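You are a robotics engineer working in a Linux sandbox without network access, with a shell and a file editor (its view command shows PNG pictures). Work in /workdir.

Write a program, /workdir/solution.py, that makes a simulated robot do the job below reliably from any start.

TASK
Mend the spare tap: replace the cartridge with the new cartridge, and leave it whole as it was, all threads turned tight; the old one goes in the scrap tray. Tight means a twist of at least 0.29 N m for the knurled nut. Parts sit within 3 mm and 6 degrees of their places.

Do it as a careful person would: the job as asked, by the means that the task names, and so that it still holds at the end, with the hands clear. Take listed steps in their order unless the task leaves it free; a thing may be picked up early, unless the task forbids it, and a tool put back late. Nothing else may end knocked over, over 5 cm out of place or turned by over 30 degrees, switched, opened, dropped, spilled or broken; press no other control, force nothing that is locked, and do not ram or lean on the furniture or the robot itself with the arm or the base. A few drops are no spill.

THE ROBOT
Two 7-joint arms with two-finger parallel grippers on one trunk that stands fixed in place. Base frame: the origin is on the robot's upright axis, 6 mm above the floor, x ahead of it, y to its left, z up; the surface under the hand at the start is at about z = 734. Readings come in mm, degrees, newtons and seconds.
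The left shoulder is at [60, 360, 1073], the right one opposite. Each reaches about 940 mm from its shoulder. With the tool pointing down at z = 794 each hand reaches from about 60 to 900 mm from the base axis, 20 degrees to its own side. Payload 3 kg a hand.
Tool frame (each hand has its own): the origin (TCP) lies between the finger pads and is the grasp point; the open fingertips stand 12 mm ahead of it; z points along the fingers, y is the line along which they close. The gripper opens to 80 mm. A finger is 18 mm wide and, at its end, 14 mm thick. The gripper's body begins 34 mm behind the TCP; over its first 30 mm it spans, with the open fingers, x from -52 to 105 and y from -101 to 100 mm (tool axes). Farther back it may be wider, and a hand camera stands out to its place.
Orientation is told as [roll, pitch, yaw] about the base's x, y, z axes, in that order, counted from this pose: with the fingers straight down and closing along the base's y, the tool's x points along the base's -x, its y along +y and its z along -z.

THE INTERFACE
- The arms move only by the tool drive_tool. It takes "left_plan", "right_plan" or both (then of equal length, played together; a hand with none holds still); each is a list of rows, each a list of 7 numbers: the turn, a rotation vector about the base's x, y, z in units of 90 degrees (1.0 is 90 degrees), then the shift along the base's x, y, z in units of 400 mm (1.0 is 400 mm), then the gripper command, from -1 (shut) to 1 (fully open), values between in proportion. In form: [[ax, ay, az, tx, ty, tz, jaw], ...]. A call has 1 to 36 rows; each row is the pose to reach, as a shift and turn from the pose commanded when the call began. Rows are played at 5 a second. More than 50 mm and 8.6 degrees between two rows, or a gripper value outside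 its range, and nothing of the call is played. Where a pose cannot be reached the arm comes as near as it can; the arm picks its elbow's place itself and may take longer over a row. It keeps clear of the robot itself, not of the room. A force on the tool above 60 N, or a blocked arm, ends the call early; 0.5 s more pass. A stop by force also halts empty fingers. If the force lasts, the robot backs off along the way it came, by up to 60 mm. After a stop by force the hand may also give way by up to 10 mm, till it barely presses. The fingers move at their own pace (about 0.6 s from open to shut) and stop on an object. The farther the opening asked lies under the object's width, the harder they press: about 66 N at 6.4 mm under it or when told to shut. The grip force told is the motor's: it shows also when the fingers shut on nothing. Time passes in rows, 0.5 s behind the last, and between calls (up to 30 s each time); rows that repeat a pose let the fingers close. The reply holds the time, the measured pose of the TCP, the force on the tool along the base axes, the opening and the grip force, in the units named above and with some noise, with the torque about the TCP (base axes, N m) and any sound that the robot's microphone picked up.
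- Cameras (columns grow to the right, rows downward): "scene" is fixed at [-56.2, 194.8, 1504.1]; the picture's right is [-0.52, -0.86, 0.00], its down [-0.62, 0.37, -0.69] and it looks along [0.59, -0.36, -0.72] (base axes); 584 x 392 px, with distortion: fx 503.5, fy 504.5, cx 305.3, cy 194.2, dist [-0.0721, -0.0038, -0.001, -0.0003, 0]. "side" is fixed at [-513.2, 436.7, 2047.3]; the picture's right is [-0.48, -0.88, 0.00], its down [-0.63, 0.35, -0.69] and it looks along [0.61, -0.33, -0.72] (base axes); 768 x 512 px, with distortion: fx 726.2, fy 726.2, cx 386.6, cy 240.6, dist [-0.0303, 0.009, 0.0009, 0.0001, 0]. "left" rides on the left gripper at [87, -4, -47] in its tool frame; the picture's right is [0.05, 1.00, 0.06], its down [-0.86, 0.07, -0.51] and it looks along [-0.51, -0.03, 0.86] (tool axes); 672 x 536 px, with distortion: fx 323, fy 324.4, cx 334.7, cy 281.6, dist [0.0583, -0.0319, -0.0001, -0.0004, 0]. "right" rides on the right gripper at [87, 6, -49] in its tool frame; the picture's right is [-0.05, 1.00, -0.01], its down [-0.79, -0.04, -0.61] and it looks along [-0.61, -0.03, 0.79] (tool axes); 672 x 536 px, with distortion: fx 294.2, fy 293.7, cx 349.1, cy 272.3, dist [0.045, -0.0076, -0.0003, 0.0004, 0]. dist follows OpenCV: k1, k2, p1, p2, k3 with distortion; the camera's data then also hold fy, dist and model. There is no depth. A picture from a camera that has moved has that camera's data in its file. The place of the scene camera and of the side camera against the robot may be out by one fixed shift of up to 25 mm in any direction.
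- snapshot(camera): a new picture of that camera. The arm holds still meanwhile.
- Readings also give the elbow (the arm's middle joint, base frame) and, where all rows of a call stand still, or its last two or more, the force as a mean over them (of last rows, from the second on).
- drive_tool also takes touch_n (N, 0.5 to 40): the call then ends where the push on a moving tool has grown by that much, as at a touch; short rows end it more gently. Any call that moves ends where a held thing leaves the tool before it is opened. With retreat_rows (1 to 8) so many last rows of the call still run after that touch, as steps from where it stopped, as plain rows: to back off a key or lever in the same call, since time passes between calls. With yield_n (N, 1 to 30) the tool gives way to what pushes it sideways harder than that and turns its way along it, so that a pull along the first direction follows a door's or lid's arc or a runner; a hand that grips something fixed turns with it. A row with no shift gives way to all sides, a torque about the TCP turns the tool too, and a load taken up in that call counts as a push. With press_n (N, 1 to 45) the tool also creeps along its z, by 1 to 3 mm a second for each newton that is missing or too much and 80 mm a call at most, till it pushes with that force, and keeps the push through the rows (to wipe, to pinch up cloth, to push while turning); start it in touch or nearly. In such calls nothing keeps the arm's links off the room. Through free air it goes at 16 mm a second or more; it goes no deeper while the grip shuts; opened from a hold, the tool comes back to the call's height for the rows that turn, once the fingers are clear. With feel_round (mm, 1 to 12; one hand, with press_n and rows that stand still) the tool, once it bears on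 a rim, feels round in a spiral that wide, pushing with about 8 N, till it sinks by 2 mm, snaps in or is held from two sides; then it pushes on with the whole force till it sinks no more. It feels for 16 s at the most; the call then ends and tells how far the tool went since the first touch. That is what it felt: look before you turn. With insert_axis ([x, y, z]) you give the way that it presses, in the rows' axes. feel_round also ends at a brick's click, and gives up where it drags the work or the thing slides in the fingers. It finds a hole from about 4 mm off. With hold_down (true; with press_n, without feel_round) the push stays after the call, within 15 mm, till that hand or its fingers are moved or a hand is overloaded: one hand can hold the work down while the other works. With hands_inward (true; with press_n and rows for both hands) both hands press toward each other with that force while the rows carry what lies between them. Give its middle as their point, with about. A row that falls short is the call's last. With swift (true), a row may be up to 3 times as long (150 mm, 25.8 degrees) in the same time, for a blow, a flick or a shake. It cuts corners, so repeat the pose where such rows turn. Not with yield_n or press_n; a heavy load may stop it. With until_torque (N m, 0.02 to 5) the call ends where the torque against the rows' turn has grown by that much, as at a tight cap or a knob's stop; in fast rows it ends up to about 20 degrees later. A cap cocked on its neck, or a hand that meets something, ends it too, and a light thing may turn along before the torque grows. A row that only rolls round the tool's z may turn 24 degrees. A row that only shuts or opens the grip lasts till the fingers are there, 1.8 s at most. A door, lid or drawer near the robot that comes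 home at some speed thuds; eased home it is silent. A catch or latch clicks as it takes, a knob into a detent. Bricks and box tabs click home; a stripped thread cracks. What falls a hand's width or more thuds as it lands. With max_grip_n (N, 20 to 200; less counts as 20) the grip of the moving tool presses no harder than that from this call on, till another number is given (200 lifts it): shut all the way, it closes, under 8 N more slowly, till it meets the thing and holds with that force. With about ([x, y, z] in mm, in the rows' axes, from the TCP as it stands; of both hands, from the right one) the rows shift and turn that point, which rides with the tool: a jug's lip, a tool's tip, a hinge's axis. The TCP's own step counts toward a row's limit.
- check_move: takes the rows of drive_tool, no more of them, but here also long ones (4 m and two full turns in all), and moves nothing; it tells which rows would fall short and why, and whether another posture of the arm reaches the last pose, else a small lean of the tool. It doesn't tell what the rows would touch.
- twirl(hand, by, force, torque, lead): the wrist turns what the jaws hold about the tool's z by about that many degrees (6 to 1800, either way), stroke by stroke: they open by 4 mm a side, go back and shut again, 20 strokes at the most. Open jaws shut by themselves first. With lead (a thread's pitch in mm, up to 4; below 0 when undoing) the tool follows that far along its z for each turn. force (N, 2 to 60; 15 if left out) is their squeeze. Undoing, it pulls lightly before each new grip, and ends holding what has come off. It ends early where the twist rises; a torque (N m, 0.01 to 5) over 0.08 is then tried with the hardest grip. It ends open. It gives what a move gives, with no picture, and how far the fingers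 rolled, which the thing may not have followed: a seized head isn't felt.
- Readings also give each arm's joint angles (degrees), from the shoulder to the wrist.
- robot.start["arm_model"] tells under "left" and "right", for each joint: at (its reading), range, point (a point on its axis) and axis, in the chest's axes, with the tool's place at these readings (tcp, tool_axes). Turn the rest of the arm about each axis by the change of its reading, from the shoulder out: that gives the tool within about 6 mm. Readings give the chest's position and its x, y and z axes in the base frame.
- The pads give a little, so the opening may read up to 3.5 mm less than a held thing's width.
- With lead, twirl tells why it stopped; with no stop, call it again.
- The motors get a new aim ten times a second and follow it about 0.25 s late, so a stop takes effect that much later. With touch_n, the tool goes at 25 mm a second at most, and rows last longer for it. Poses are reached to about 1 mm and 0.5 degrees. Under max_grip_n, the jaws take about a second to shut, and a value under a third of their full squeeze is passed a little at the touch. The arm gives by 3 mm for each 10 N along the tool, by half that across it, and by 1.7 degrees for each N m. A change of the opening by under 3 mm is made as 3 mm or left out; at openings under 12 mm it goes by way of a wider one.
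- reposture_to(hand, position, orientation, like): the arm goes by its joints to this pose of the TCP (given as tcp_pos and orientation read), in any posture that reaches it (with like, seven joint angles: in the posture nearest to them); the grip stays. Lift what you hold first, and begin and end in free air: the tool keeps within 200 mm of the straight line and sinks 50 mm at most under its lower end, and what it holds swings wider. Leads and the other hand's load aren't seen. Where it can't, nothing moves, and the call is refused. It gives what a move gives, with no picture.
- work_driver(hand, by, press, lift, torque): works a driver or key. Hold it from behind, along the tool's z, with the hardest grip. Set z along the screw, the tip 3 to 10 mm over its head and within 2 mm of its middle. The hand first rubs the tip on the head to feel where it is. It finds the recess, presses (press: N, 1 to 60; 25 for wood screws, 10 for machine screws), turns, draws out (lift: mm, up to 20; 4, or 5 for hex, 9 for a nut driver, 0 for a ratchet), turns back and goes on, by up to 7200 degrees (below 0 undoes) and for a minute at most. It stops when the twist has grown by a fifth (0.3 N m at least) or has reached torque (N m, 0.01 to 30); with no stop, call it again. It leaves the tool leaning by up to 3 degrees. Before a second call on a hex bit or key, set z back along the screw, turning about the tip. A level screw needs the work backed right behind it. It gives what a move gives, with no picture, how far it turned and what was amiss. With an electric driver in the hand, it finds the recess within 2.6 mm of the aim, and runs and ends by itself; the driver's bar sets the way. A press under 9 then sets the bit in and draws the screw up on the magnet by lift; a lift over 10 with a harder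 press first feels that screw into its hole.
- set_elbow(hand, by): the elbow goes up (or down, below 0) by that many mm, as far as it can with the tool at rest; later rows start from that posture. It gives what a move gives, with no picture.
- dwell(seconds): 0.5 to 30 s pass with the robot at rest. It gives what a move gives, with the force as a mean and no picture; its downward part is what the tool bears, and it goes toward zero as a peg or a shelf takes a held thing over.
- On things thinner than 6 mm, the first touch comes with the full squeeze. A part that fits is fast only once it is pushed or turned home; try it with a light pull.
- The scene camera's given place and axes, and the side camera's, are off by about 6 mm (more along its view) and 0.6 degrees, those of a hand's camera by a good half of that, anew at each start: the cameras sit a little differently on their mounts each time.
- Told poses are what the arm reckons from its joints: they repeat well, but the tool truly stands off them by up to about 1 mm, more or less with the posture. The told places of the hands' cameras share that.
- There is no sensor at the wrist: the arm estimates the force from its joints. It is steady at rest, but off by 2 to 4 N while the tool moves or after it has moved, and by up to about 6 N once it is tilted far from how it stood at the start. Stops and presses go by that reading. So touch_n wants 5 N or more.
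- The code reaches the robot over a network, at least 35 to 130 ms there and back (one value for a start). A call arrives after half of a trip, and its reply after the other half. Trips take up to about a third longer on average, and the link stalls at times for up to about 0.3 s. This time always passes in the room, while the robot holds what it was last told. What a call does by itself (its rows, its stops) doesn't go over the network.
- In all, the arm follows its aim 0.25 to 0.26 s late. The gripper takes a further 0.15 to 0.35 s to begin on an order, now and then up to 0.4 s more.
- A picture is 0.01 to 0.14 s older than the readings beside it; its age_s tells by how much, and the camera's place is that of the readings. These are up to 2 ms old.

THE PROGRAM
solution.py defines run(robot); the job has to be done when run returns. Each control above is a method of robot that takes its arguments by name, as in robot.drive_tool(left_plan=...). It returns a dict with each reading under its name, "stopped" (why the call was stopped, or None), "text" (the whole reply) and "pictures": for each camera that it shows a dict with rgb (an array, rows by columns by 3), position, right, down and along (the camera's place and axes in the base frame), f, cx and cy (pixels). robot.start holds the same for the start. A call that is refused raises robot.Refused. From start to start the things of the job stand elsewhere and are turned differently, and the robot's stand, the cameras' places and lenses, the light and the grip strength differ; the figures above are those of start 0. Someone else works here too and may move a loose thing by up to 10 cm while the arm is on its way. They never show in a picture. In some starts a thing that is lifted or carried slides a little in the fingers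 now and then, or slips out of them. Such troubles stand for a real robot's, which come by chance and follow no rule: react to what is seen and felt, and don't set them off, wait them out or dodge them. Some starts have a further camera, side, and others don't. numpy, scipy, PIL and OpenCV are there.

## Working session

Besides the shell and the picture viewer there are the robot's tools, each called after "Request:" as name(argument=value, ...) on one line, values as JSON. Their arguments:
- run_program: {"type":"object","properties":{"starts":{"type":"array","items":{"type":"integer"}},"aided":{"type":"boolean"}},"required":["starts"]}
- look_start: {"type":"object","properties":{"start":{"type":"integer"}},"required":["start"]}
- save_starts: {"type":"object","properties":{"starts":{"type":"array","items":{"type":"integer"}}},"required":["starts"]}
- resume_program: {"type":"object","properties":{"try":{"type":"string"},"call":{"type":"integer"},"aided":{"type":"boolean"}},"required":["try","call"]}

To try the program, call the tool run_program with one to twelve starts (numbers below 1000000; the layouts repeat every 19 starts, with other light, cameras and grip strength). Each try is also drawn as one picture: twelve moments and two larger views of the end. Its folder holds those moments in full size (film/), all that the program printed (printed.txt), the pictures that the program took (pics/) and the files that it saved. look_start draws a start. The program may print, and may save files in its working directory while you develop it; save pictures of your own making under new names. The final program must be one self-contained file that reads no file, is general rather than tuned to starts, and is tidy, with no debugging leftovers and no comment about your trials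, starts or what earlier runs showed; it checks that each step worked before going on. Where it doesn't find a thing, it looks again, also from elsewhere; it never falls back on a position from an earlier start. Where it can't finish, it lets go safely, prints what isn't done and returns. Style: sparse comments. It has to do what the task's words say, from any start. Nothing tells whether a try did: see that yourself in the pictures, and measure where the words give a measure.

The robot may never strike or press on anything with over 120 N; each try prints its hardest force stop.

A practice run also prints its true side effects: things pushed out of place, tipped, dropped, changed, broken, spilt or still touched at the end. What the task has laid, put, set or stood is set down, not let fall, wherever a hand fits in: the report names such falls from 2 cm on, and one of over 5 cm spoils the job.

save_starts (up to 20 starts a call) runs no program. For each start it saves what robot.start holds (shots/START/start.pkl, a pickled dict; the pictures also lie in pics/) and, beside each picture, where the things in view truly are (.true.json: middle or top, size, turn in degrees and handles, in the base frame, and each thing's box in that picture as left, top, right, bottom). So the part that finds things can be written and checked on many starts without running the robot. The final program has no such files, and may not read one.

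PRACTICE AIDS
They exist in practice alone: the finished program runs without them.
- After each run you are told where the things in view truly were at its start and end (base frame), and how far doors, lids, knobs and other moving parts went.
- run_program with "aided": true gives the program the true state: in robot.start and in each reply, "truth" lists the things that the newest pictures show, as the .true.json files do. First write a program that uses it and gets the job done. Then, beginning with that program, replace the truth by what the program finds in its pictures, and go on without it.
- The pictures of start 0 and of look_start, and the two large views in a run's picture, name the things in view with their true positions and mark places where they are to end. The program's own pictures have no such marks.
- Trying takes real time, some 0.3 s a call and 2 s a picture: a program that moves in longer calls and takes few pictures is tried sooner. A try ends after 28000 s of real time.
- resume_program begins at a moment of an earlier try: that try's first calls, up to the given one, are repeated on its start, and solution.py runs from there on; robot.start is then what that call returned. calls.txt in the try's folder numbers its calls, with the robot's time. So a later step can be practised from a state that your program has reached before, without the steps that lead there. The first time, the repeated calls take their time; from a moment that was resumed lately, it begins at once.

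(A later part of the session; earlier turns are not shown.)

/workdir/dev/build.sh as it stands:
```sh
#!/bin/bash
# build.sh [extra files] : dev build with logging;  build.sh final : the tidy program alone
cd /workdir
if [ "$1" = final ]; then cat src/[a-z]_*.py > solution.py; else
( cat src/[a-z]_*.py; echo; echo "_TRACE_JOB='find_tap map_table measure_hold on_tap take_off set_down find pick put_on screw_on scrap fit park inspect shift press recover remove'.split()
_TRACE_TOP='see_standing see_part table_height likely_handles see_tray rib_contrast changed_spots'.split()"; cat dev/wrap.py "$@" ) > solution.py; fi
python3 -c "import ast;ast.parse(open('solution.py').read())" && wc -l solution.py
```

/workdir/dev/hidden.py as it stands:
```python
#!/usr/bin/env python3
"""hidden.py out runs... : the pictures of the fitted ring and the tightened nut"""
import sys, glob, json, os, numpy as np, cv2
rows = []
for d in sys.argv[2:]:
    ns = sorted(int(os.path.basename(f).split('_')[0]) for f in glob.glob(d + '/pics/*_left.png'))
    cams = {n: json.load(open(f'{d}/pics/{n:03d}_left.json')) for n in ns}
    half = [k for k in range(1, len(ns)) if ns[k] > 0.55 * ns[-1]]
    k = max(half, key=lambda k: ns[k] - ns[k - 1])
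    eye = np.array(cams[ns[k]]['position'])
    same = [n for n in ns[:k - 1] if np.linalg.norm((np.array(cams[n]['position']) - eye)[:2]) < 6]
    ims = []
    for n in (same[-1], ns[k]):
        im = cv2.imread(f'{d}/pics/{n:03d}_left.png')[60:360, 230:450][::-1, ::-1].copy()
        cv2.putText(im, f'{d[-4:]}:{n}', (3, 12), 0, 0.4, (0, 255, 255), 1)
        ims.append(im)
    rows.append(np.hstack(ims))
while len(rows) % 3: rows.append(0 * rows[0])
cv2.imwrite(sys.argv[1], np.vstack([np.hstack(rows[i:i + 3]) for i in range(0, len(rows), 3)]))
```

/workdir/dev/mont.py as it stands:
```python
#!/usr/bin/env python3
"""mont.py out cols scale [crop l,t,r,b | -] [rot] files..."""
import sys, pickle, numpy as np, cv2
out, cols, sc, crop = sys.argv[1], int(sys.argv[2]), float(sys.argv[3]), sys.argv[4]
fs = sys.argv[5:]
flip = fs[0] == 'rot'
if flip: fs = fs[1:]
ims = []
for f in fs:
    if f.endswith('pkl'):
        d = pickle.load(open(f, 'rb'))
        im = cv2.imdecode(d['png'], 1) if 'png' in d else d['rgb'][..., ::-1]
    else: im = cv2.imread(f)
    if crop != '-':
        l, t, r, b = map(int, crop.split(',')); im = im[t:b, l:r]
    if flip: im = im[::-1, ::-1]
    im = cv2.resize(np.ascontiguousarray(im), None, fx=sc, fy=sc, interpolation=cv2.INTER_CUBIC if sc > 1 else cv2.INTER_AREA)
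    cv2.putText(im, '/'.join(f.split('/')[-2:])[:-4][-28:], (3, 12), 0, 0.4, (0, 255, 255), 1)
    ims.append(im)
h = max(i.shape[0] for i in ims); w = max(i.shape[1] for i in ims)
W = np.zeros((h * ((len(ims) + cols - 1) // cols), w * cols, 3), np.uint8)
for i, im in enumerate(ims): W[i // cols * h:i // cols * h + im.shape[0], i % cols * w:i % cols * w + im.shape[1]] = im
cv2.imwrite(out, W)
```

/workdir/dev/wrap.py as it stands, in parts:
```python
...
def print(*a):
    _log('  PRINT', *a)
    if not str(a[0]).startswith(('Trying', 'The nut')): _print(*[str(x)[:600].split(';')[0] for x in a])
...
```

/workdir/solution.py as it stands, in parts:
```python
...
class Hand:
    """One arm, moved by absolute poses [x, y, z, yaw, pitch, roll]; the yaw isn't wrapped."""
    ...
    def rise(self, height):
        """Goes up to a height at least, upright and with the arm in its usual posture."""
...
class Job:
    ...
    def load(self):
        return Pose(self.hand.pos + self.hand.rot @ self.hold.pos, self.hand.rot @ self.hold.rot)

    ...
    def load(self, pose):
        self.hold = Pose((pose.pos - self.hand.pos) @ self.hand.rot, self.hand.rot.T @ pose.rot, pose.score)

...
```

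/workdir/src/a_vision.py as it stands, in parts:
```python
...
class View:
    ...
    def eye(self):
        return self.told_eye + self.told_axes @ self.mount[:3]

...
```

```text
truly, at the start (base frame, mm): new cartridge middle [436.0, 76.0, 768.0], turned -134.0 degrees; cover dome middle [499.0, -34.0, 831.0], turned -86.0 degrees; mixer handle middle [467.0, -37.0, 871.0], turned -86.0 degrees; scrap top [605.0, 136.0, 735.0], turned -166.0 degrees; cream gift box right lid wing middle [493.0, 306.0, 732.0], turned to 0.0 degrees (shut 90.0, open 0.0); scrap tray middle [605.0, 136.0, 743.0], turned -166.0 degrees; pink soap bottle middle [644.0, -373.0, 780.0], turned -116.0 degrees; cream gift box right back ear middle [426.0, 362.0, 732.0], turned to 0.0 degrees (shut 90.0, open 0.0); cream gift box tuck flap middle [622.0, 318.0, 732.0], turned to -0.0 degrees (shut 90.0, open 0.0); green soap bottle middle [728.0, -398.0, 780.0], turned -30.0 degrees; cream gift box lid middle [568.0, 377.0, 732.0], turned to -0.0 degrees (shut 90.0, open 0.0); palm brush middle [497.0, -382.0, 768.0], turned -64.0 degrees; cream gift box back wall middle [511.0, 438.0, 732.0], turned to -0.0 degrees (shut 90.0, open 0.0); cream gift box right inner wall middle [316.0, 375.0, 732.0], turned to 0.0 degrees (shut 90.0, open 0.0); cream gift box right wall top middle [339.0, 396.0, 732.0], turned to 0.0 degrees (shut 90.0, open 0.0); cream gift box right outer wall middle [363.0, 418.0, 732.0], turned to -0.0 degrees (shut 90.0, open 0.0)
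truly, at the end (base frame, mm): new cartridge middle [498.0, -34.0, 834.0], turned -86.0 degrees; cover dome middle [499.0, -34.0, 831.0], turned -85.0 degrees; mixer handle middle [467.0, -37.0, 871.0], turned -84.0 degrees; cartridge middle [601.0, 136.0, 772.0], turned -92.0 degrees; scrap top [605.0, 136.0, 735.0], turned -166.0 degrees; cream gift box right front ear middle [311.0, 485.0, 732.0], turned to -0.0 degrees (shut 90.0, open 0.0); cream gift box front wall middle [395.0, 564.0, 732.0], turned to 0.0 degrees (shut 90.0, open 0.0); cream gift box right outer wall middle [363.0, 418.0, 732.0], turned to -0.0 degrees (shut 90.0, open 0.0); cream gift box middle [453.0, 501.0, 732.0], turned -137.0 degrees; cream gift box right wall top middle [339.0, 396.0, 732.0], turned to 0.0 degrees (shut 90.0, open 0.0); cream gift box right inner wall middle [316.0, 375.0, 732.0], turned to 0.0 degrees (shut 90.0, open 0.0)
truly, parts that move: cream gift box right lid wing turns from 90 (shut) to 0 (open) degrees: 0 at the start, 0 to 0 on the way, 0 at the end; cream gift box right back ear turns from 90 (shut) to 0 (open) degrees: 0 at the start, 0 to 0 on the way, 0 at the end; cream gift box tuck flap turns from 90 (shut) to 0 (open) degrees: -0 at the start, -0 to -0 on the way, -0 at the end; cream gift box lid turns from 90 (shut) to 0 (open) degrees: -0 at the start, -0 to -0 on the way, -0 at the end; cream gift box back wall turns from 90 (shut) to 0 (open) degrees: -0 at the start, -0 to -0 on the way, -0 at the end; cream gift box right inner wall turns from 90 (shut) to 0 (open) degrees: 0 at the start, 0 to 0 on the way, 0 at the end; cream gift box right wall top turns from 90 (shut) to 0 (open) degrees: 0 at the start, 0 to 0 on the way, 0 at the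 end; cream gift box right outer wall turns from 90 (shut) to 0 (open) degrees: -0 at the start, -0 to -0 on the way, -0 at the end
Trying to take off the nut: it slipped out of the fingers.
Trying to fit the nut: it slipped out of the fingers.
The nut is tightened with 0.41 N m.
Trying to fit the handle: it slipped out of the fingers.
The tap is mended.

start 2045: the program ran to its end; ended at 712 s after 388 calls; force stops 0; side effects: none; picture: runs/044_start2045/film.png
truly, at the start (base frame, mm): new cartridge middle [557.0, -199.0, 771.0], turned 114.0 degrees; cover dome middle [468.0, -54.0, 832.0], turned -94.0 degrees; mixer handle middle [437.0, -52.0, 871.0], turned -94.0 degrees; scrap top [368.0, 64.0, 738.0], turned -145.0 degrees; pink soap bottle middle [536.0, -374.0, 783.0], turned -115.0 degrees; green soap bottle middle [607.0, -450.0, 783.0], turned -83.0 degrees; palm brush middle [361.0, -357.0, 769.0], turned -77.0 degrees; pink pump head middle [465.0, -494.0, 745.0], turned -119.0 degrees; spare tap leaflet middle [747.0, -56.0, 867.0], turned -94.0 degrees; cream gift box right inner wall middle [591.0, 291.0, 736.0], turned to 0.0 degrees (shut 90.0, open 0.0); cream gift box right wall top middle [570.0, 315.0, 736.0], turned to 0.0 degrees (shut 90.0, open 0.0); cream gift box right front ear middle [480.0, 291.0, 736.0], turned to -0.0 degrees (shut 90.0, open 0.0); cream gift box right outer wall middle [549.0, 340.0, 736.0], turned to -0.0 degrees (shut 90.0, open 0.0)
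truly, at the end (base frame, mm): new cartridge middle [466.0, -54.0, 834.0], turned -94.0 degrees; cover dome middle [468.0, -54.0, 832.0], turned -95.0 degrees; mixer handle middle [437.0, -52.0, 871.0], turned -94.0 degrees; cartridge middle [366.0, 65.0, 775.0], turned -96.0 degrees; scrap top [368.0, 64.0, 738.0], turned -145.0 degrees; cream gift box left inner wall middle [348.0, 574.0, 736.0], turned to 0.0 degrees (shut 90.0, open 0.0); cream gift box left wall top middle [368.0, 550.0, 736.0], turned to 0.0 degrees (shut 90.0, open 0.0); cream gift box left outer wall middle [389.0, 526.0, 736.0], turned to -0.0 degrees (shut 90.0, open 0.0); cream gift box left front ear middle [331.0, 465.0, 736.0], turned to -0.0 degrees (shut 90.0, open 0.0); drip grid middle [363.0, -635.0, 746.0], turned -78.0 degrees; palm brush middle [361.0, -357.0, 769.0], turned -77.0 degrees; pink pump head middle [465.0, -494.0, 745.0], turned -119.0 degrees; cream gift box left back ear middle [458.0, 575.0, 736.0], turned to 0.0 degrees (shut 90.0, open 0.0)
truly, parts that move: cream gift box right inner wall turns from 90 (shut) to 0 (open) degrees: 0 at the start, 0 to 0 on the way, 0 at the end; cream gift box right wall top turns from 90 (shut) to 0 (open) degrees: 0 at the start, 0 to 0 on the way, 0 at the end; cream gift box right front ear turns from 90 (shut) to 0 (open) degrees: -0 at the start, -0 to -0 on the way, -0 at the end; cream gift box right outer wall turns from 90 (shut) to 0 (open) degrees: -0 at the start, -0 to -0 on the way, -0 at the end; cream gift box front wall turns from 90 (shut) to 0 (open) degrees: 0 at the start, 0 to 0 on the way, 0 at the end; cream gift box right back ear turns from 90 (shut) to 0 (open) degrees: 0 at the start, 0 to 0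 on the way, 0 at the end; cream gift box left front ear turns from 90 (shut) to 0 (open) degrees: -0 at the start, -0 to -0 on the way, -0 at the end; cream gift box back wall turns from 90 (shut) to 0 (open) degrees: -0 at the start, -0 to -0 on the way, -0 at the end
The nut is tightened with 0.67 N m.
The tap is mended.
```

```bash
cd /workdir; awk '$1>=365 && $1<=440 {printf "%s:%s%s ", $1, $2, ($4=="drive_tool"?"":substr($4,1,1))}' runs/044_start2037/calls.txt; echo; tail -12 runs/044_start2037/calls.txt | tr '\n' ';'; echo; ls runs/044_start2037/pics | grep png | tail -12 | tr '\n' ' '; python3 dev/mont.py my/m.png 4 0.42 - rot $(ls runs/044_start2037/pics/*png | tail -8)
```

```text
365:755.3 366:756.9 367:760.2 368:760.3s 369:761.7 370:762.5 371:767.8 372:768.6 373:773.3 374:775.7 375:776.4 376:778.1 377:782.9 378:785.4 379:787.4 380:792.1 381:794.4 382:795.2 383:796.9 384:801.6 385:804.2 386:806.1 387:810.9 388:813.2 389:814.0 390:815.7 391:820.5 392:823.1 393:825.0 394:829.8 395:832.1 396:832.8 397:834.4 398:839.1 399:841.6 400:843.6 401:848.3 402:850.3 403:851.4 404:852.6 405:853.8 406:854.9 407:856.9 408:858.4 409:859.4 410:860.3 411:862.2r 412:867.1 413:868.0 414:869.6 415:869.6s 416:870.4 417:872.0 418:872.0s 419:877.0 420:877.0s 421:878.0 422:878.9 423:879.9 424:882.4 425:884.5 426:885.7 427:887.2 428:889.0 429:889.0s 430:890.5 431:891.4 432:892.1 433:898.1 434:899.6 435:901.1 436:902.7 437:903.6 438:904.5 439:906.1 440:908.0 
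608 997.3 s check_move;609 997.4 s check_move;610 1005.1 s drive_tool;611 1011.2 s drive_tool;612 1012.8 s drive_tool;613 1013.5 s drive_tool;614 1014.2 s drive_tool;615 1015.0 s drive_tool;616 1020.4 s reposture_to;617 1023.3 s drive_tool;618 1028.0 s drive_tool;619 1029.6 s drive_tool;
392_left.png 396_left.png 400_left.png 409_left.png 459_left.png 462_left.png 464_left.png 473_left.png 496_left.png 499_left.png 501_left.png 503_left.png 
```

View /workdir/my/m.png

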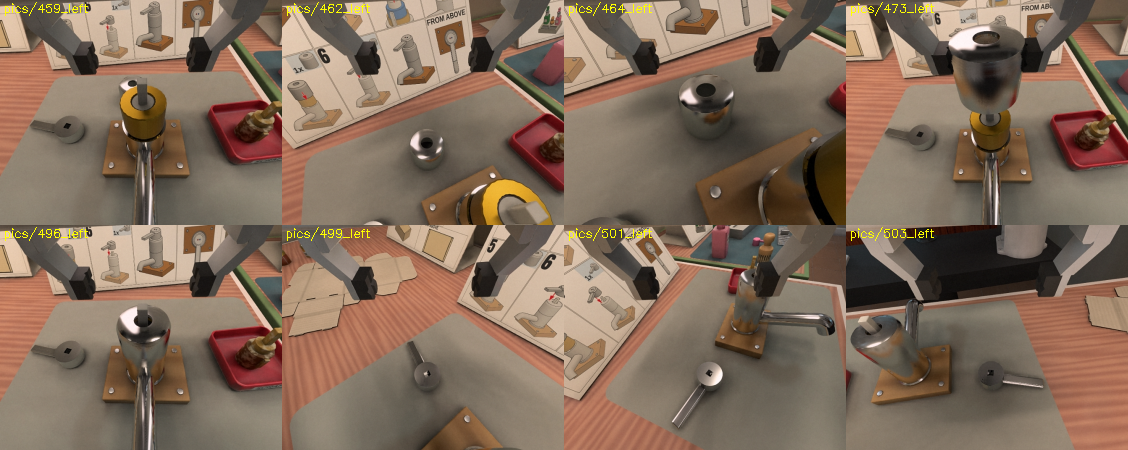

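```bash
cd /workdir && awk '$1>=450 && $1<=500 {printf "%s:%s%s ", $1, $2, ($4=="drive_tool"?"":substr($4,1,1))}' runs/044_start2037/calls.txt; echo; grep -v "drive_tool$\|snapshot$\|check_move$" runs/044_start2037/calls.txt | cut -c1-300; cat > dev/probe.py <<'E'
def run(robot):
    s = robot.start
    print(s['stopped'], *(s.get('left_' + k) for k in ('tcp_pos', 'orientation', 'wrist_force', 'opening', 'joint angles', 'elbow')))
    print([l[:300] for l in s['text'].splitlines() if not l.startswith(('left_', 'right_', 'chest', 'time'))])
E
cp dev/probe.py solution.py
```

```text
450:918.0 451:918.1s 452:918.9 453:921.0 454:921.1s 455:924.8 456:924.9s 457:928.6 458:928.6s 459:958.7c 460:958.7c 461:959.9 462:962.5 463:968.2 464:969.2 465:971.9 466:973.9 467:975.8 468:976.6c 469:982.2 470:983.7 471:985.2 472:985.9 473:986.7 474:987.5c 475:987.5c 476:987.5c 477:987.6c 478:987.6c 479:987.6c 480:987.7c 481:987.7c 482:987.8c 483:987.8c 484:987.8c 485:987.9c 486:987.9c 487:988.0c 488:988.0c 489:988.0c 490:988.1c 491:988.7c 492:988.8c 493:988.8c 494:988.8c 495:988.9c 496:988.9c 497:989.0c 498:989.0c 499:989.0c 500:989.1c 
255 538.0 s reposture_to
411 862.2 s reposture_to
616 1020.4 s reposture_to
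```

```bash
cd /workdir && cat > /tmp/p.py <<'E'

def _show(tag, s):
    print(tag, (s['stopped'] or '')[:110], *(s.get('left_' + k) for k in ('tcp_pos', 'orientation', 'wrist_force', 'joint angles')), [l[:200] for l in s['text'].splitlines() if 'reach' in l])
def run(robot):
    _show('start', robot.start)
    print([j['range'] for j in robot.start['arm_model']['left']['joints']] if 'arm_model' in robot.start else '')
    for name in ('drive_tool', 'reposture_to'):
        def w(f=getattr(robot, name), name=name, **k):
            try: r = f(**k)
            except robot.Refused as e:
                print(name, 'refused', str(e)[:300], {a: np.round(b, 0) for a, b in k.items() if a != 'hand'}); raise
            _show(name, r); return r
        setattr(robot, name, w)
    h = Hand(robot, 'left'); h.jaw = 0; h.lean = tuple(h.aim[4:])
    try: h.rise(h.aim[2])
    except Mishap as m: print(m)
E
cat src/[a-z]_*.py /tmp/p.py > solution.py
```

```text
(no output)
```

Request:
resume_program(try="044_start2037", call=469)

```text
start 2037: the program crashed; ended at 982 s after 0 calls; force stops 0; side effects: mx handle is still touched; picture: runs/045_start2037/film.png
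truly, at the start (base frame, mm): new cartridge middle [545.0, 134.0, 776.0], turned 140.0 degrees; cover dome middle [484.0, 20.0, 839.0], turned -93.0 degrees; mixer handle middle [452.0, 22.0, 879.0], turned -93.0 degrees; scrap top [502.0, -143.0, 743.0], turned -86.0 degrees; pink soap bottle middle [624.0, -304.0, 788.0], turned -88.0 degrees; palm brush middle [475.0, -293.0, 776.0], turned -131.0 degrees; scrap tray middle [502.0, -143.0, 751.0], turned -86.0 degrees; green soap bottle middle [652.0, -405.0, 788.0], turned -88.0 degrees; pink pump head middle [496.0, -410.0, 749.0], turned -101.0 degrees; cream gift box right lid wing middle [605.0, 420.0, 740.0], turned to 0.0 degrees (shut 90.0, open 0.0); cream gift box right back ear middle [523.0, 448.0, 740.0], turned to 0.0 degrees (shut 90.0, open 0.0); cream gift box right inner wall middle [415.0, 421.0, 740.0], turned to 0.0 degrees (shut 90.0, open 0.0); cream gift box right wall top middle [429.0, 450.0, 740.0], turned to 0.0 degrees (shut 90.0, open 0.0); cream gift box right outer wall middle [444.0, 479.0, 740.0], turned to -0.0 degrees (shut 90.0, open 0.0)
truly, at the end (base frame, mm): new cartridge middle [482.0, 21.0, 841.0], turned -93.0 degrees; cover dome middle [484.0, 20.0, 839.0], turned -93.0 degrees; mixer handle middle [487.0, 185.0, 913.0], turned -18.0 degrees; cartridge middle [497.0, -141.0, 780.0], turned -89.0 degrees; scrap top [502.0, -143.0, 743.0], turned -86.0 degrees; cream gift box right inner wall middle [415.0, 421.0, 740.0], turned to 0.0 degrees (shut 90.0, open 0.0); scrap tray middle [502.0, -143.0, 751.0], turned -86.0 degrees; cream gift box right lid wing middle [605.0, 420.0, 740.0], turned to 0.0 degrees (shut 90.0, open 0.0); cream gift box right back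 ear middle [523.0, 448.0, 740.0], turned to 0.0 degrees (shut 90.0, open 0.0); cream gift box right wall top middle [429.0, 450.0, 740.0], turned to 0.0 degrees (shut 90.0, open 0.0); spare tap leaflet middle [810.0, 36.0, 871.0], turned -88.0 degrees; cream gift box right outer wall middle [444.0, 479.0, 740.0], turned to -0.0 degrees (shut 90.0, open 0.0); drip grid middle [417.0, -519.0, 749.0], turned -88.0 degrees; cream gift box lid middle [650.0, 513.0, 740.0], turned to -0.0 degrees (shut 90.0, open 0.0); cream gift box tuck flap middle [722.0, 478.0, 740.0], turned to -0.0 degrees (shut 90.0, open 0.0); cream gift box back wall middle [575.0, 551.0, 740.0], turned to -0.0 degrees (shut 90.0, open 0.0)
truly, parts that move: cream gift box right lid wing turns from 90 (shut) to 0 (open) degrees: 0 at the start, 0 to 0 on the way, 0 at the end; cream gift box right back ear turns from 90 (shut) to 0 (open) degrees: 0 at the start, 0 to 0 on the way, 0 at the end; cream gift box right inner wall turns from 90 (shut) to 0 (open) degrees: 0 at the start, 0 to 0 on the way, 0 at the end; cream gift box right wall top turns from 90 (shut) to 0 (open) degrees: 0 at the start, 0 to 0 on the way, 0 at the end; cream gift box right outer wall turns from 90 (shut) to 0 (open) degrees: -0 at the start, -0 to -0 on the way, -0 at the end; cream gift box tuck flap turns from 90 (shut) to 0 (open) degrees: -0 at the start, -0 to -0 on the way, -0 at the end; cream gift box lid turns from 90 (shut) to 0 (open) degrees: -0 at the start, -0 to -0 on the way, -0 at the end; cream gift box back wall turns from 90 (shut) to 0 (open) degrees: -0 at the start, -0 to -0 on the way, -0 at the end
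start  [475.0, 154.8, 925.4] [-6.0, 49.5, 157.8] [-0.5, -1.8, -1.6] [13.7, -2.4, 11.3, 147.9, -151.7, 16.7, -25.0] []
Traceback (most recent call last):
  File "solution.py", line 1587, in run
    print([j['range'] for j in robot.start['arm_model']['left']['joints']] if 'arm_model' in robot.start else '')
                               ~~~~~~~~~~~~~~~~~~~~~~~~~~~~~~~~^^^^^^^^^^
KeyError: 'joints'
```

```bash
cd /workdir && dev/build.sh final
```

```text
1581 solution.py
```

```bash
cd /workdir && python3 - <<'E'
import pickle
d=pickle.load(open('shots/3/start.pkl','rb')); m=d['arm_model']['left']; print(str(m)[:1300])
E
sed -i "/arm_model/d" /tmp/p.py; sed -i "s/h.jaw = 0;/h.jaw = 0; h.aim[3] -= 360;/" /tmp/p.py; cat src/[a-z]_*.py /tmp/p.py > solution.py
```

```text
{'at': [16.47, 6.46, 3.53, 113.28, -0.46, 60.26, 20.18], 'range': [[-164.0, 164.0], [-99.0, 99.0], [-164.0, 164.0], [6.0, 174.0], [-164.0, 164.0], [-33.0, 179.0], [-209.0, 119.0]], 'point': [[60.0, 360.0, 0.0], [60.0, 360.0, 0.0], [94.1, 349.9, 314.0], [171.1, 321.9, 304.7], [522.7, 193.2, 185.9], [522.7, 193.2, 185.9], [605.3, 162.8, 78.9]], 'axis': [[0.0, 0.0, -1.0], [0.2835, 0.959, 0.0], [-0.108, 0.0319, -0.9936], [0.3416, 0.9398, -0.0069], [-0.8149, 0.2998, 0.496], [0.3453, 0.9385, 0.0], [-0.0001, 0.0, 1.0]], 'slides': [False, False, False, False, False, False, False], 'tcp': [605.3, 162.8, -21.1], 'tool_axes': [[-1.0, 0.0003, -0.0001], [0.0003, 1.0, 0.0], [0.0001, 0.0, -1.0]]}
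```

Request:
resume_program(try="044_start2037", call=469)

```text
start 2037: the program ran to its end; ended at 987 s after 6 calls; force stops 0; side effects: mx handle is still touched; picture: runs/046_start2037/film.png
truly, at the start (base frame, mm): new cartridge middle [545.0, 134.0, 776.0], turned 140.0 degrees; cover dome middle [484.0, 20.0, 839.0], turned -93.0 degrees; mixer handle middle [452.0, 22.0, 879.0], turned -93.0 degrees; scrap top [502.0, -143.0, 743.0], turned -86.0 degrees; pink soap bottle middle [624.0, -304.0, 788.0], turned -88.0 degrees; palm brush middle [475.0, -293.0, 776.0], turned -131.0 degrees; scrap tray middle [502.0, -143.0, 751.0], turned -86.0 degrees; green soap bottle middle [652.0, -405.0, 788.0], turned -88.0 degrees; pink pump head middle [496.0, -410.0, 749.0], turned -101.0 degrees; cream gift box right lid wing middle [605.0, 420.0, 740.0], turned to 0.0 degrees (shut 90.0, open 0.0); cream gift box right back ear middle [523.0, 448.0, 740.0], turned to 0.0 degrees (shut 90.0, open 0.0); cream gift box right inner wall middle [415.0, 421.0, 740.0], turned to 0.0 degrees (shut 90.0, open 0.0); cream gift box right wall top middle [429.0, 450.0, 740.0], turned to 0.0 degrees (shut 90.0, open 0.0); cream gift box right outer wall middle [444.0, 479.0, 740.0], turned to -0.0 degrees (shut 90.0, open 0.0)
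truly, at the end (base frame, mm): new cartridge middle [482.0, 21.0, 841.0], turned -93.0 degrees; cover dome middle [484.0, 20.0, 839.0], turned -93.0 degrees; mixer handle middle [485.0, 187.0, 1064.0], turned -19.0 degrees; cartridge middle [497.0, -141.0, 780.0], turned -89.0 degrees; scrap top [502.0, -143.0, 743.0], turned -86.0 degrees; drip grid middle [417.0, -519.0, 749.0], turned -88.0 degrees; spare tap leaflet middle [810.0, 36.0, 871.0], turned -88.0 degrees; scrap tray middle [502.0, -143.0, 751.0], turned -86.0 degrees; cream gift box right lid wing middle [605.0, 420.0, 740.0], turned to 0.0 degrees (shut 90.0, open 0.0)
truly, parts that move: cream gift box right lid wing turns from 90 (shut) to 0 (open) degrees: 0 at the start, 0 to 0 on the way, 0 at the end; cream gift box right back ear turns from 90 (shut) to 0 (open) degrees: 0 at the start, 0 to 0 on the way, 0 at the end; cream gift box right inner wall turns from 90 (shut) to 0 (open) degrees: 0 at the start, 0 to 0 on the way, 0 at the end; cream gift box right wall top turns from 90 (shut) to 0 (open) degrees: 0 at the start, 0 to 0 on the way, 0 at the end; cream gift box right outer wall turns from 90 (shut) to 0 (open) degrees: -0 at the start, -0 to -0 on the way, -0 at the end; cream gift box lid turns from 90 (shut) to 0 (open) degrees: -0 at the start, -0 to -0 on the way, -0 at the end; cream gift box tuck flap turns from 90 (shut) to 0 (open) degrees: -0 at the start, -0 to -0 on the way, -0 at the end
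start  [475.0, 154.8, 925.4] [-6.0, 49.5, 157.8] [-0.5, -1.8, -1.6] [13.7, -2.4, 11.3, 147.9, -151.7, 16.7, -25.0] []
drive_tool  [475.2, 155.1, 1078.9] [-5.6, 49.6, 158.1] [-1.6, -1.6, -3.0] [-20.3, -26.1, 33.4, 145.8, -112.8, -13.2, -63.3] []
reposture_to refused it found no way there; nothing moved {'position': array([ 475.,  155., 1080.]), 'orientation': array([  0.,   0., 158.]), 'like': array([  26.,    0.,    0.,  125.,    0.,   55., -176.])}
drive_tool  [475.5, 155.9, 1078.2] [-3.7, 32.4, 157.8] [0.8, -0.1, -1.3] [-40.0, -15.1, 60.2, 123.2, -163.4, -32.6, -9.4] ['left hand out of reach, approached as far as the arm can: row 3 (row 3: joint 5, 6 at its end (1 is at the shoulder); short by 1.0 mm and 4.0 degrees)']
drive_tool  [475.3, 155.7, 1078.1] [-3.6, 32.4, 157.8] [0.7, -0.2, -1.3] [-39.9, -15.1, 60.1, 123.2, -163.4, -32.5, -9.5] ['left hand out of reach, approached as far as the arm can: row 1 (row 1: joint 5, 6 at its end (1 is at the shoulder); short by 12.0 mm and 6.0 degrees)']
reposture_to refused it found no way there; nothing moved {'position': array([ 475.,  156., 1078.]), 'orientation': array([  0.,   0., 158.]), 'like': array([  26.,    0.,    0.,  125.,    0.,   55., -176.])}
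drive_tool  [475.3, 155.5, 1076.6] [-3.6, 32.5, 157.9] [0.3, -0.6, -1.1] [-39.9, -15.0, 60.2, 123.4, -163.3, -32.3, -9.5] ['left hand out of reach, approached as far as the arm can: row 1 (row 1: joint 5, 6 at its end (1 is at the shoulder); short by 1.0 mm and 6.0 degrees)']
the left arm could not rise
```

```bash
cd /workdir && dev/build.sh final
```

```text
1581 solution.py
```

```bash
cd /workdir; cat > dev/t/arm.py <<'E'
import pickle, numpy as np
from scipy.spatial.transform import Rotation as R
from scipy.optimize import least_squares
m=pickle.load(open('/workdir/shots/3/start.pkl','rb'))['arm_model']['left']
def fk(q):
    p=np.array(m['tcp']); A=np.eye(3)
    for k in range(6,-1,-1):
        r=R.from_rotvec(np.radians(q[k]-m['at'][k])*np.array(m['axis'][k])).as_matrix(); c=np.array(m['point'][k])
        p=c+r@(p-c); A=r@A
    return p+(0,0,1073),A
def ik(p,ypr,like):
    A=R.from_euler('ZYX',ypr,degrees=True).as_matrix()
    def f(q):
        a,B=fk(q); return np.r_[a-p,300*R.from_matrix(B@A.T).as_rotvec(),0.01*(q-like)]
    return least_squares(f,np.array(like,float)).x
if __name__=='__main__':
  for q0 in ([-20.3,-26.1,33.4,145.8,-112.8,-13.2,-63.3],[13.7,-2.4,11.3,147.9,-151.7,16.7,-25.0],[-39.9,-15.1,60.1,123.2,-163.4,-32.5,-9.5]):
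    p0,A=fk(q0); print(p0.round(),R.from_matrix(A).as_euler('ZYX',degrees=True).round())
    for yaw,z in ((-202,1080),(-130,1080),(-73,1080),(-202,1180)):
        p1=np.r_[p0[:2],z]; q1=ik(p1,[yaw,0,0],[26,0,0,125,0,55,yaw+26])
        P=np.array([fk(q)[0] for q in np.linspace(q0,q1,30)])
        print('  ',yaw,z,q1.round(),'side',np.linalg.norm((P-p0)[:,:2],axis=1).max().round(),'sink',(min(p0[2],z)-P[:,2].min()).round(),'up',(P[:,2].max()-z).round())
E
python3 dev/t/arm.py
```

```text
[ 475.  154. 1079.] [158.  50.  -6.]
   -202 1080 [  26.  -15.    0.  134.    0.   61. -176.] side 99.0 sink 0.0 up 85.0
   -130 1080 [  26.  -15.    0.  134.    0.   61. -104.] side 98.0 sink 0.0 up 85.0
   -73 1080 [ 26. -15.   0. 134.   0.  61. -47.] side 98.0 sink 0.0 up 85.0
   -202 1180 [  26.  -18.    0.  122.    0.   76. -176.] side 117.0 sink 0.0 up 46.0
[475. 155. 925.] [158.  50.  -6.]
   -202 1080 [  26.  -15.    0.  134.    0.   61. -176.] side 91.0 sink 0.0 up -0.0
   -130 1080 [  26.  -15.    0.  134.    0.   61. -104.] side 91.0 sink 0.0 up -0.0
   -73 1080 [ 26. -15.   0. 134.   0.  61. -47.] side 91.0 sink 0.0 up -0.0
   -202 1180 [  26.  -18.    0.  122.    0.   76. -176.] side 124.0 sink 0.0 up -0.0
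[ 476.  155. 1078.] [158.  33.  -4.]
   -202 1080 [  26.  -15.    0.  134.    0.   61. -176.] side 135.0 sink 0.0 up 133.0
   -130 1080 [  26.  -15.    0.  134.    0.   61. -104.] side 135.0 sink 0.0 up 133.0
   -73 1080 [ 26. -15.   0. 134.   0.  61. -47.] side 135.0 sink 0.0 up 133.0
   -202 1180 [  26.  -18.    0.  122.    0.   76. -176.] side 147.0 sink 0.0 up 111.0
```

```bash
cd /workdir && ls && cmp solution.py dev/old/final3.py && echo same; wc -l src/*.py && cat src/b_hand.py
```

```text
dev
my
pics
runs
shots
solution.py
src
start0
same
  556 src/a_vision.py
  188 src/b_hand.py
  178 src/c_bench.py
  659 src/d_job.py
 1581 total


class Stuck(Exception):
    """The job can't go on."""


class Mishap(Exception):
    """A step went wrong and may be tried again after a fresh look."""


PLUMB = (0.0, 0.0)
FINGERTIPS = 11.9
HIGH = 1080.0  # clear of everything on the table
PLAY, TIGHT_PLAY = 22, 11  # by how much the jaws open wider than what they take


class Hand:
    """One arm, moved by absolute poses [x, y, z, yaw, pitch, roll]; the yaw isn't wrapped."""
    NEAREST, FARTHEST = 280.0, 775.0

    def __init__(self, robot, side):
        self.robot, self.side, self.reply = robot, side, robot.start
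        self.sign = 1 if side == 'left' else -1
        self.shoulder = np.array([60.0, 360.0 * self.sign])
        self.mount = np.zeros(6)
        self.aim = np.zeros(6)
        self.aim = self.reached
        self.lean, self.jaw = PLUMB, min(self.opening, 80.0)
        self.sounds = ''

    def read(self, name):
        return np.array(self.reply[f'{self.side}_{name}'], float)

    @property
    def reached(self):
        roll, pitch, yaw = self.read('orientation')
        return np.r_[self.pos, self.aim[3] + wrap(yaw - self.aim[3]), pitch, roll]

    @property
    def pos(self):
        return self.read('tcp_pos')

    @property
    def rot(self):
        return turned(*self.reached[3:])

    @property
    def yaw(self):
        return self.aim[3]

    @property
    def opening(self):
        return float(self.read('opening'))

    @property
    def push(self):
        return self.read('wrist_force')[2]

    @property
    def twist(self):
        return self.read('ft_torque')[2]

    def spare_reach(self, xy):
        return np.minimum(self.FARTHEST - apart(xy, self.shoulder), apart(xy, self.shoulder) - self.NEAREST)

    def within_reach(self, xy, spare=0.0):
        out = np.asarray(xy)[:2] - self.shoulder
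        return self.shoulder + unit(out) * np.clip(np.linalg.norm(out), self.NEAREST + spare, self.FARTHEST - spare)

    def yaw_range(self, xy):
        middle = bearing(np.asarray(xy)[:2] - self.shoulder) - 47 * self.sign
        return middle - 145, middle + 145

    def nearest_yaw(self, xy, yaw):
        """The direction within the wrist's range at that place that comes nearest."""
        low, high = self.yaw_range(xy)
        return np.clip((low + high) / 2 + wrap(yaw - (low + high) / 2), low, high)

    def can_face(self, xy, yaw):
        return abs(wrap(self.nearest_yaw(xy, yaw) - yaw)) < 0.1

    def plan(self, poses):
        spins = Rotation.from_euler('ZYX', poses[:, 3:], degrees=True) * Rotation.from_matrix(turned(*self.aim[3:]).T)
        rows = np.column_stack([spins.as_rotvec(degrees=True) / 90, (poses - self.aim)[:, :3] / 400,
                                np.full(len(poses), self.jaw / 40 - 1)])
        return {self.side + '_plan': rows.tolist()}

    def can_reach(self, tcp, yaw, lean):
        above = np.r_[tcp + 150 * Z, yaw]
        crossing = np.linspace(self.aim, np.r_[above, PLUMB], 9)[1:]
        poses = np.vstack([crossing, np.r_[above, lean], np.r_[tcp, yaw, lean]])
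        return 'fall short' not in self.robot.check_move(**self.plan(poses))['text']

    def move(self, xy=None, z=None, yaw=None, lean=None, jaw=None, step=35.0, hold=0, wary=False, **options):
        """Goes there in a straight line; False if the robot stopped short. A wary move stops at a touch."""
        if wary:
            options['touch_n'] = 15
        self.lean = self.lean if lean is None else lean
        self.jaw = self.jaw if jaw is None else min(jaw, 80.0)
        goal = np.r_[(self.aim if xy is None else xy)[:2], self.aim[2] if z is None else z,
                     self.yaw if yaw is None else yaw, self.lean]
        while True:
            way = goal - self.aim
            count = int(np.ceil(max(np.linalg.norm(way[:3]) / step, abs(way[3:]).sum() / 8, 1)))
            shares = np.minimum(np.arange(1, count + hold + 1) / count, 1)[:36]
            shares = shares[shares * abs(way[3:]).sum() < 170]
            self.reply = self.robot.drive_tool(**self.plan(self.aim + shares[:, None] * way), **options)
            text = self.reply['text']
            self.sounds += ''.join(line for line in text.splitlines() if 'heard' in line)
            if self.reply['stopped'] or 'out of reach' in text:
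                self.aim = self.reached
                if 'left the tool' in text:
                    raise Mishap('it slipped out of the fingers')
                return False
            self.aim = self.aim + shares[-1] * way
            if shares[-1] == 1:
                return True

    def go(self, *pose, **options):
        if not self.move(*pose, **options):
            raise Mishap(f'the {self.side} arm was stopped on its way')

    def settle(self, tcp, yaw, **options):
        """Goes to a pose in free air and takes out what the arm falls short by."""
        for _ in range(3):
            self.go(tcp, tcp[2], yaw, hold=1, wary=True, **options)
            miss = abs(self.reached - self.aim)
            if miss[:2].max() < 0.45 and miss[2] < 1 and miss[3:].max() < 0.45:
                break
            self.aim = self.reached

    def back_off(self, by, **options):
        goal = self.aim[:3] + by * turned(*self.aim[3:])[:, 2]
        return self.move(goal, goal[2], **options)

    def rise(self, height):
        """Goes up to a height at least, upright and with the arm in its usual posture."""
        wary = self.lean != PLUMB
        if self.aim[2] < height - 1:
            self.move(z=height, step=25, wary=wary)
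        for _ in range(2):
            self.unwind()
            there = self.aim[2] > height - 1 and abs(self.aim[4:]).max() < 1
            self.lean = PLUMB
            if there or self.move(z=max(self.aim[2], height), step=25, wary=wary):
                return
        raise Mishap(f'the {self.side} arm could not rise')

    def unwind(self):
        """Goes back to the usual posture if the elbow has crept aside or the wrist has turned over."""
        joints, way = self.read('joint angles'), bearing(self.pos[:2] - self.shoulder)
        turned_over = abs(joints[4]) > 70 or joints[5] < 0
        if turned_over or abs(joints[2]) > 40:
            self.move(z=max(self.aim[2] + 60, HIGH * turned_over))
            yaw = self.nearest_yaw(self.pos, self.yaw)
            with suppress(self.robot.Refused):
                self.reply = self.robot.reposture_to(
                    hand=self.side, position=at(self.within_reach(self.pos), self.aim[2]).tolist(),
                    orientation=[0, 0, wrap(yaw)], like=[-self.sign * way, 0, 0, 125, 0, 55, self.sign * (yaw - way)])
                self.aim[3] = yaw
                self.aim = self.reached

    def look(self):
        return View(self.robot.snapshot(camera=self.side)['pictures'][self.side], self.mount)

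    def stow(self):
        self.rise(HIGH)
        self.move((330, 540 * self.sign), 1150, 0, jaw=80, step=45)


def gripper_boxes(opening):
    """Lower and upper corners of pads, fingers, body, camera and wrist, with x the way the hand faces and z up."""
    spans = ((-9, 9, opening / 2 + 15, -12, 6), (-11, 11, opening / 2 + 27, 6, 34), (-22, 22, 103, 34, 60),
             (-33, 33, 103, 60, 100), (-105, 52, 21, 44, 56), (-116, 52, 21, 56, 100), (-65, 65, 103, 100, 300))
    return np.array([((back, -half, low), (front, half, high)) for back, front, half, low, high in spans], np.float32)


def clearance(obstacles, tcps, rot, opening):
    """The least gap between some points and the gripper as it comes in along its fingers, for each place of the TCP."""
    x, y, z = (np.float32(obstacles @ axis) - np.float32(np.atleast_2d(tcps) @ axis)[:, None] for axis in rot.T)
    gaps = [reduce(np.maximum, (low[0] - x, x - high[0], abs(y) - high[1], low[2] - z, z - 300)).min(1)
            for low, high in gripper_boxes(opening)]
    return np.min(gaps, 0)


def gripper_bottom(ups, opening):
    """The height of the gripper's lowest corner over the TCP, for each vertical given in its axes."""
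    return (gripper_boxes(opening) * np.reshape(ups, (-1, 1, 1, 3))).min(2).sum(2).min(1)
```

```bash
cd /workdir && python3 dev/hidden.py my/x.png runs/044_* ; ls runs | tail -30; cat /tmp/p.py
```

```text
036_start2015
036_start2016
036_start2017
036_start2018
036_start2019
036_start2020
036_start2021
036_start2022
036_start2023
037_start2016
038_start2016
039_start2016
040_start2016
041_start2016
042_start2016
043_start2016
044_start2034
044_start2035
044_start2036
044_start2037
044_start2038
044_start2039
044_start2040
044_start2041
044_start2042
044_start2043
044_start2044
044_start2045
045_start2037
046_start2037

def _show(tag, s):
    print(tag, (s['stopped'] or '')[:110], *(s.get('left_' + k) for k in ('tcp_pos', 'orientation', 'wrist_force', 'joint angles')), [l[:200] for l in s['text'].splitlines() if 'reach' in l])
def run(robot):
    _show('start', robot.start)
    for name in ('drive_tool', 'reposture_to'):
        def w(f=getattr(robot, name), name=name, **k):
            try: r = f(**k)
            except robot.Refused as e:
                print(name, 'refused', str(e)[:300], {a: np.round(b, 0) for a, b in k.items() if a != 'hand'}); raise
            _show(name, r); return r
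        setattr(robot, name, w)
    h = Hand(robot, 'left'); h.jaw = 0; h.aim[3] -= 360; h.lean = tuple(h.aim[4:])
    try: h.rise(h.aim[2])
    except Mishap as m: print(m)
```

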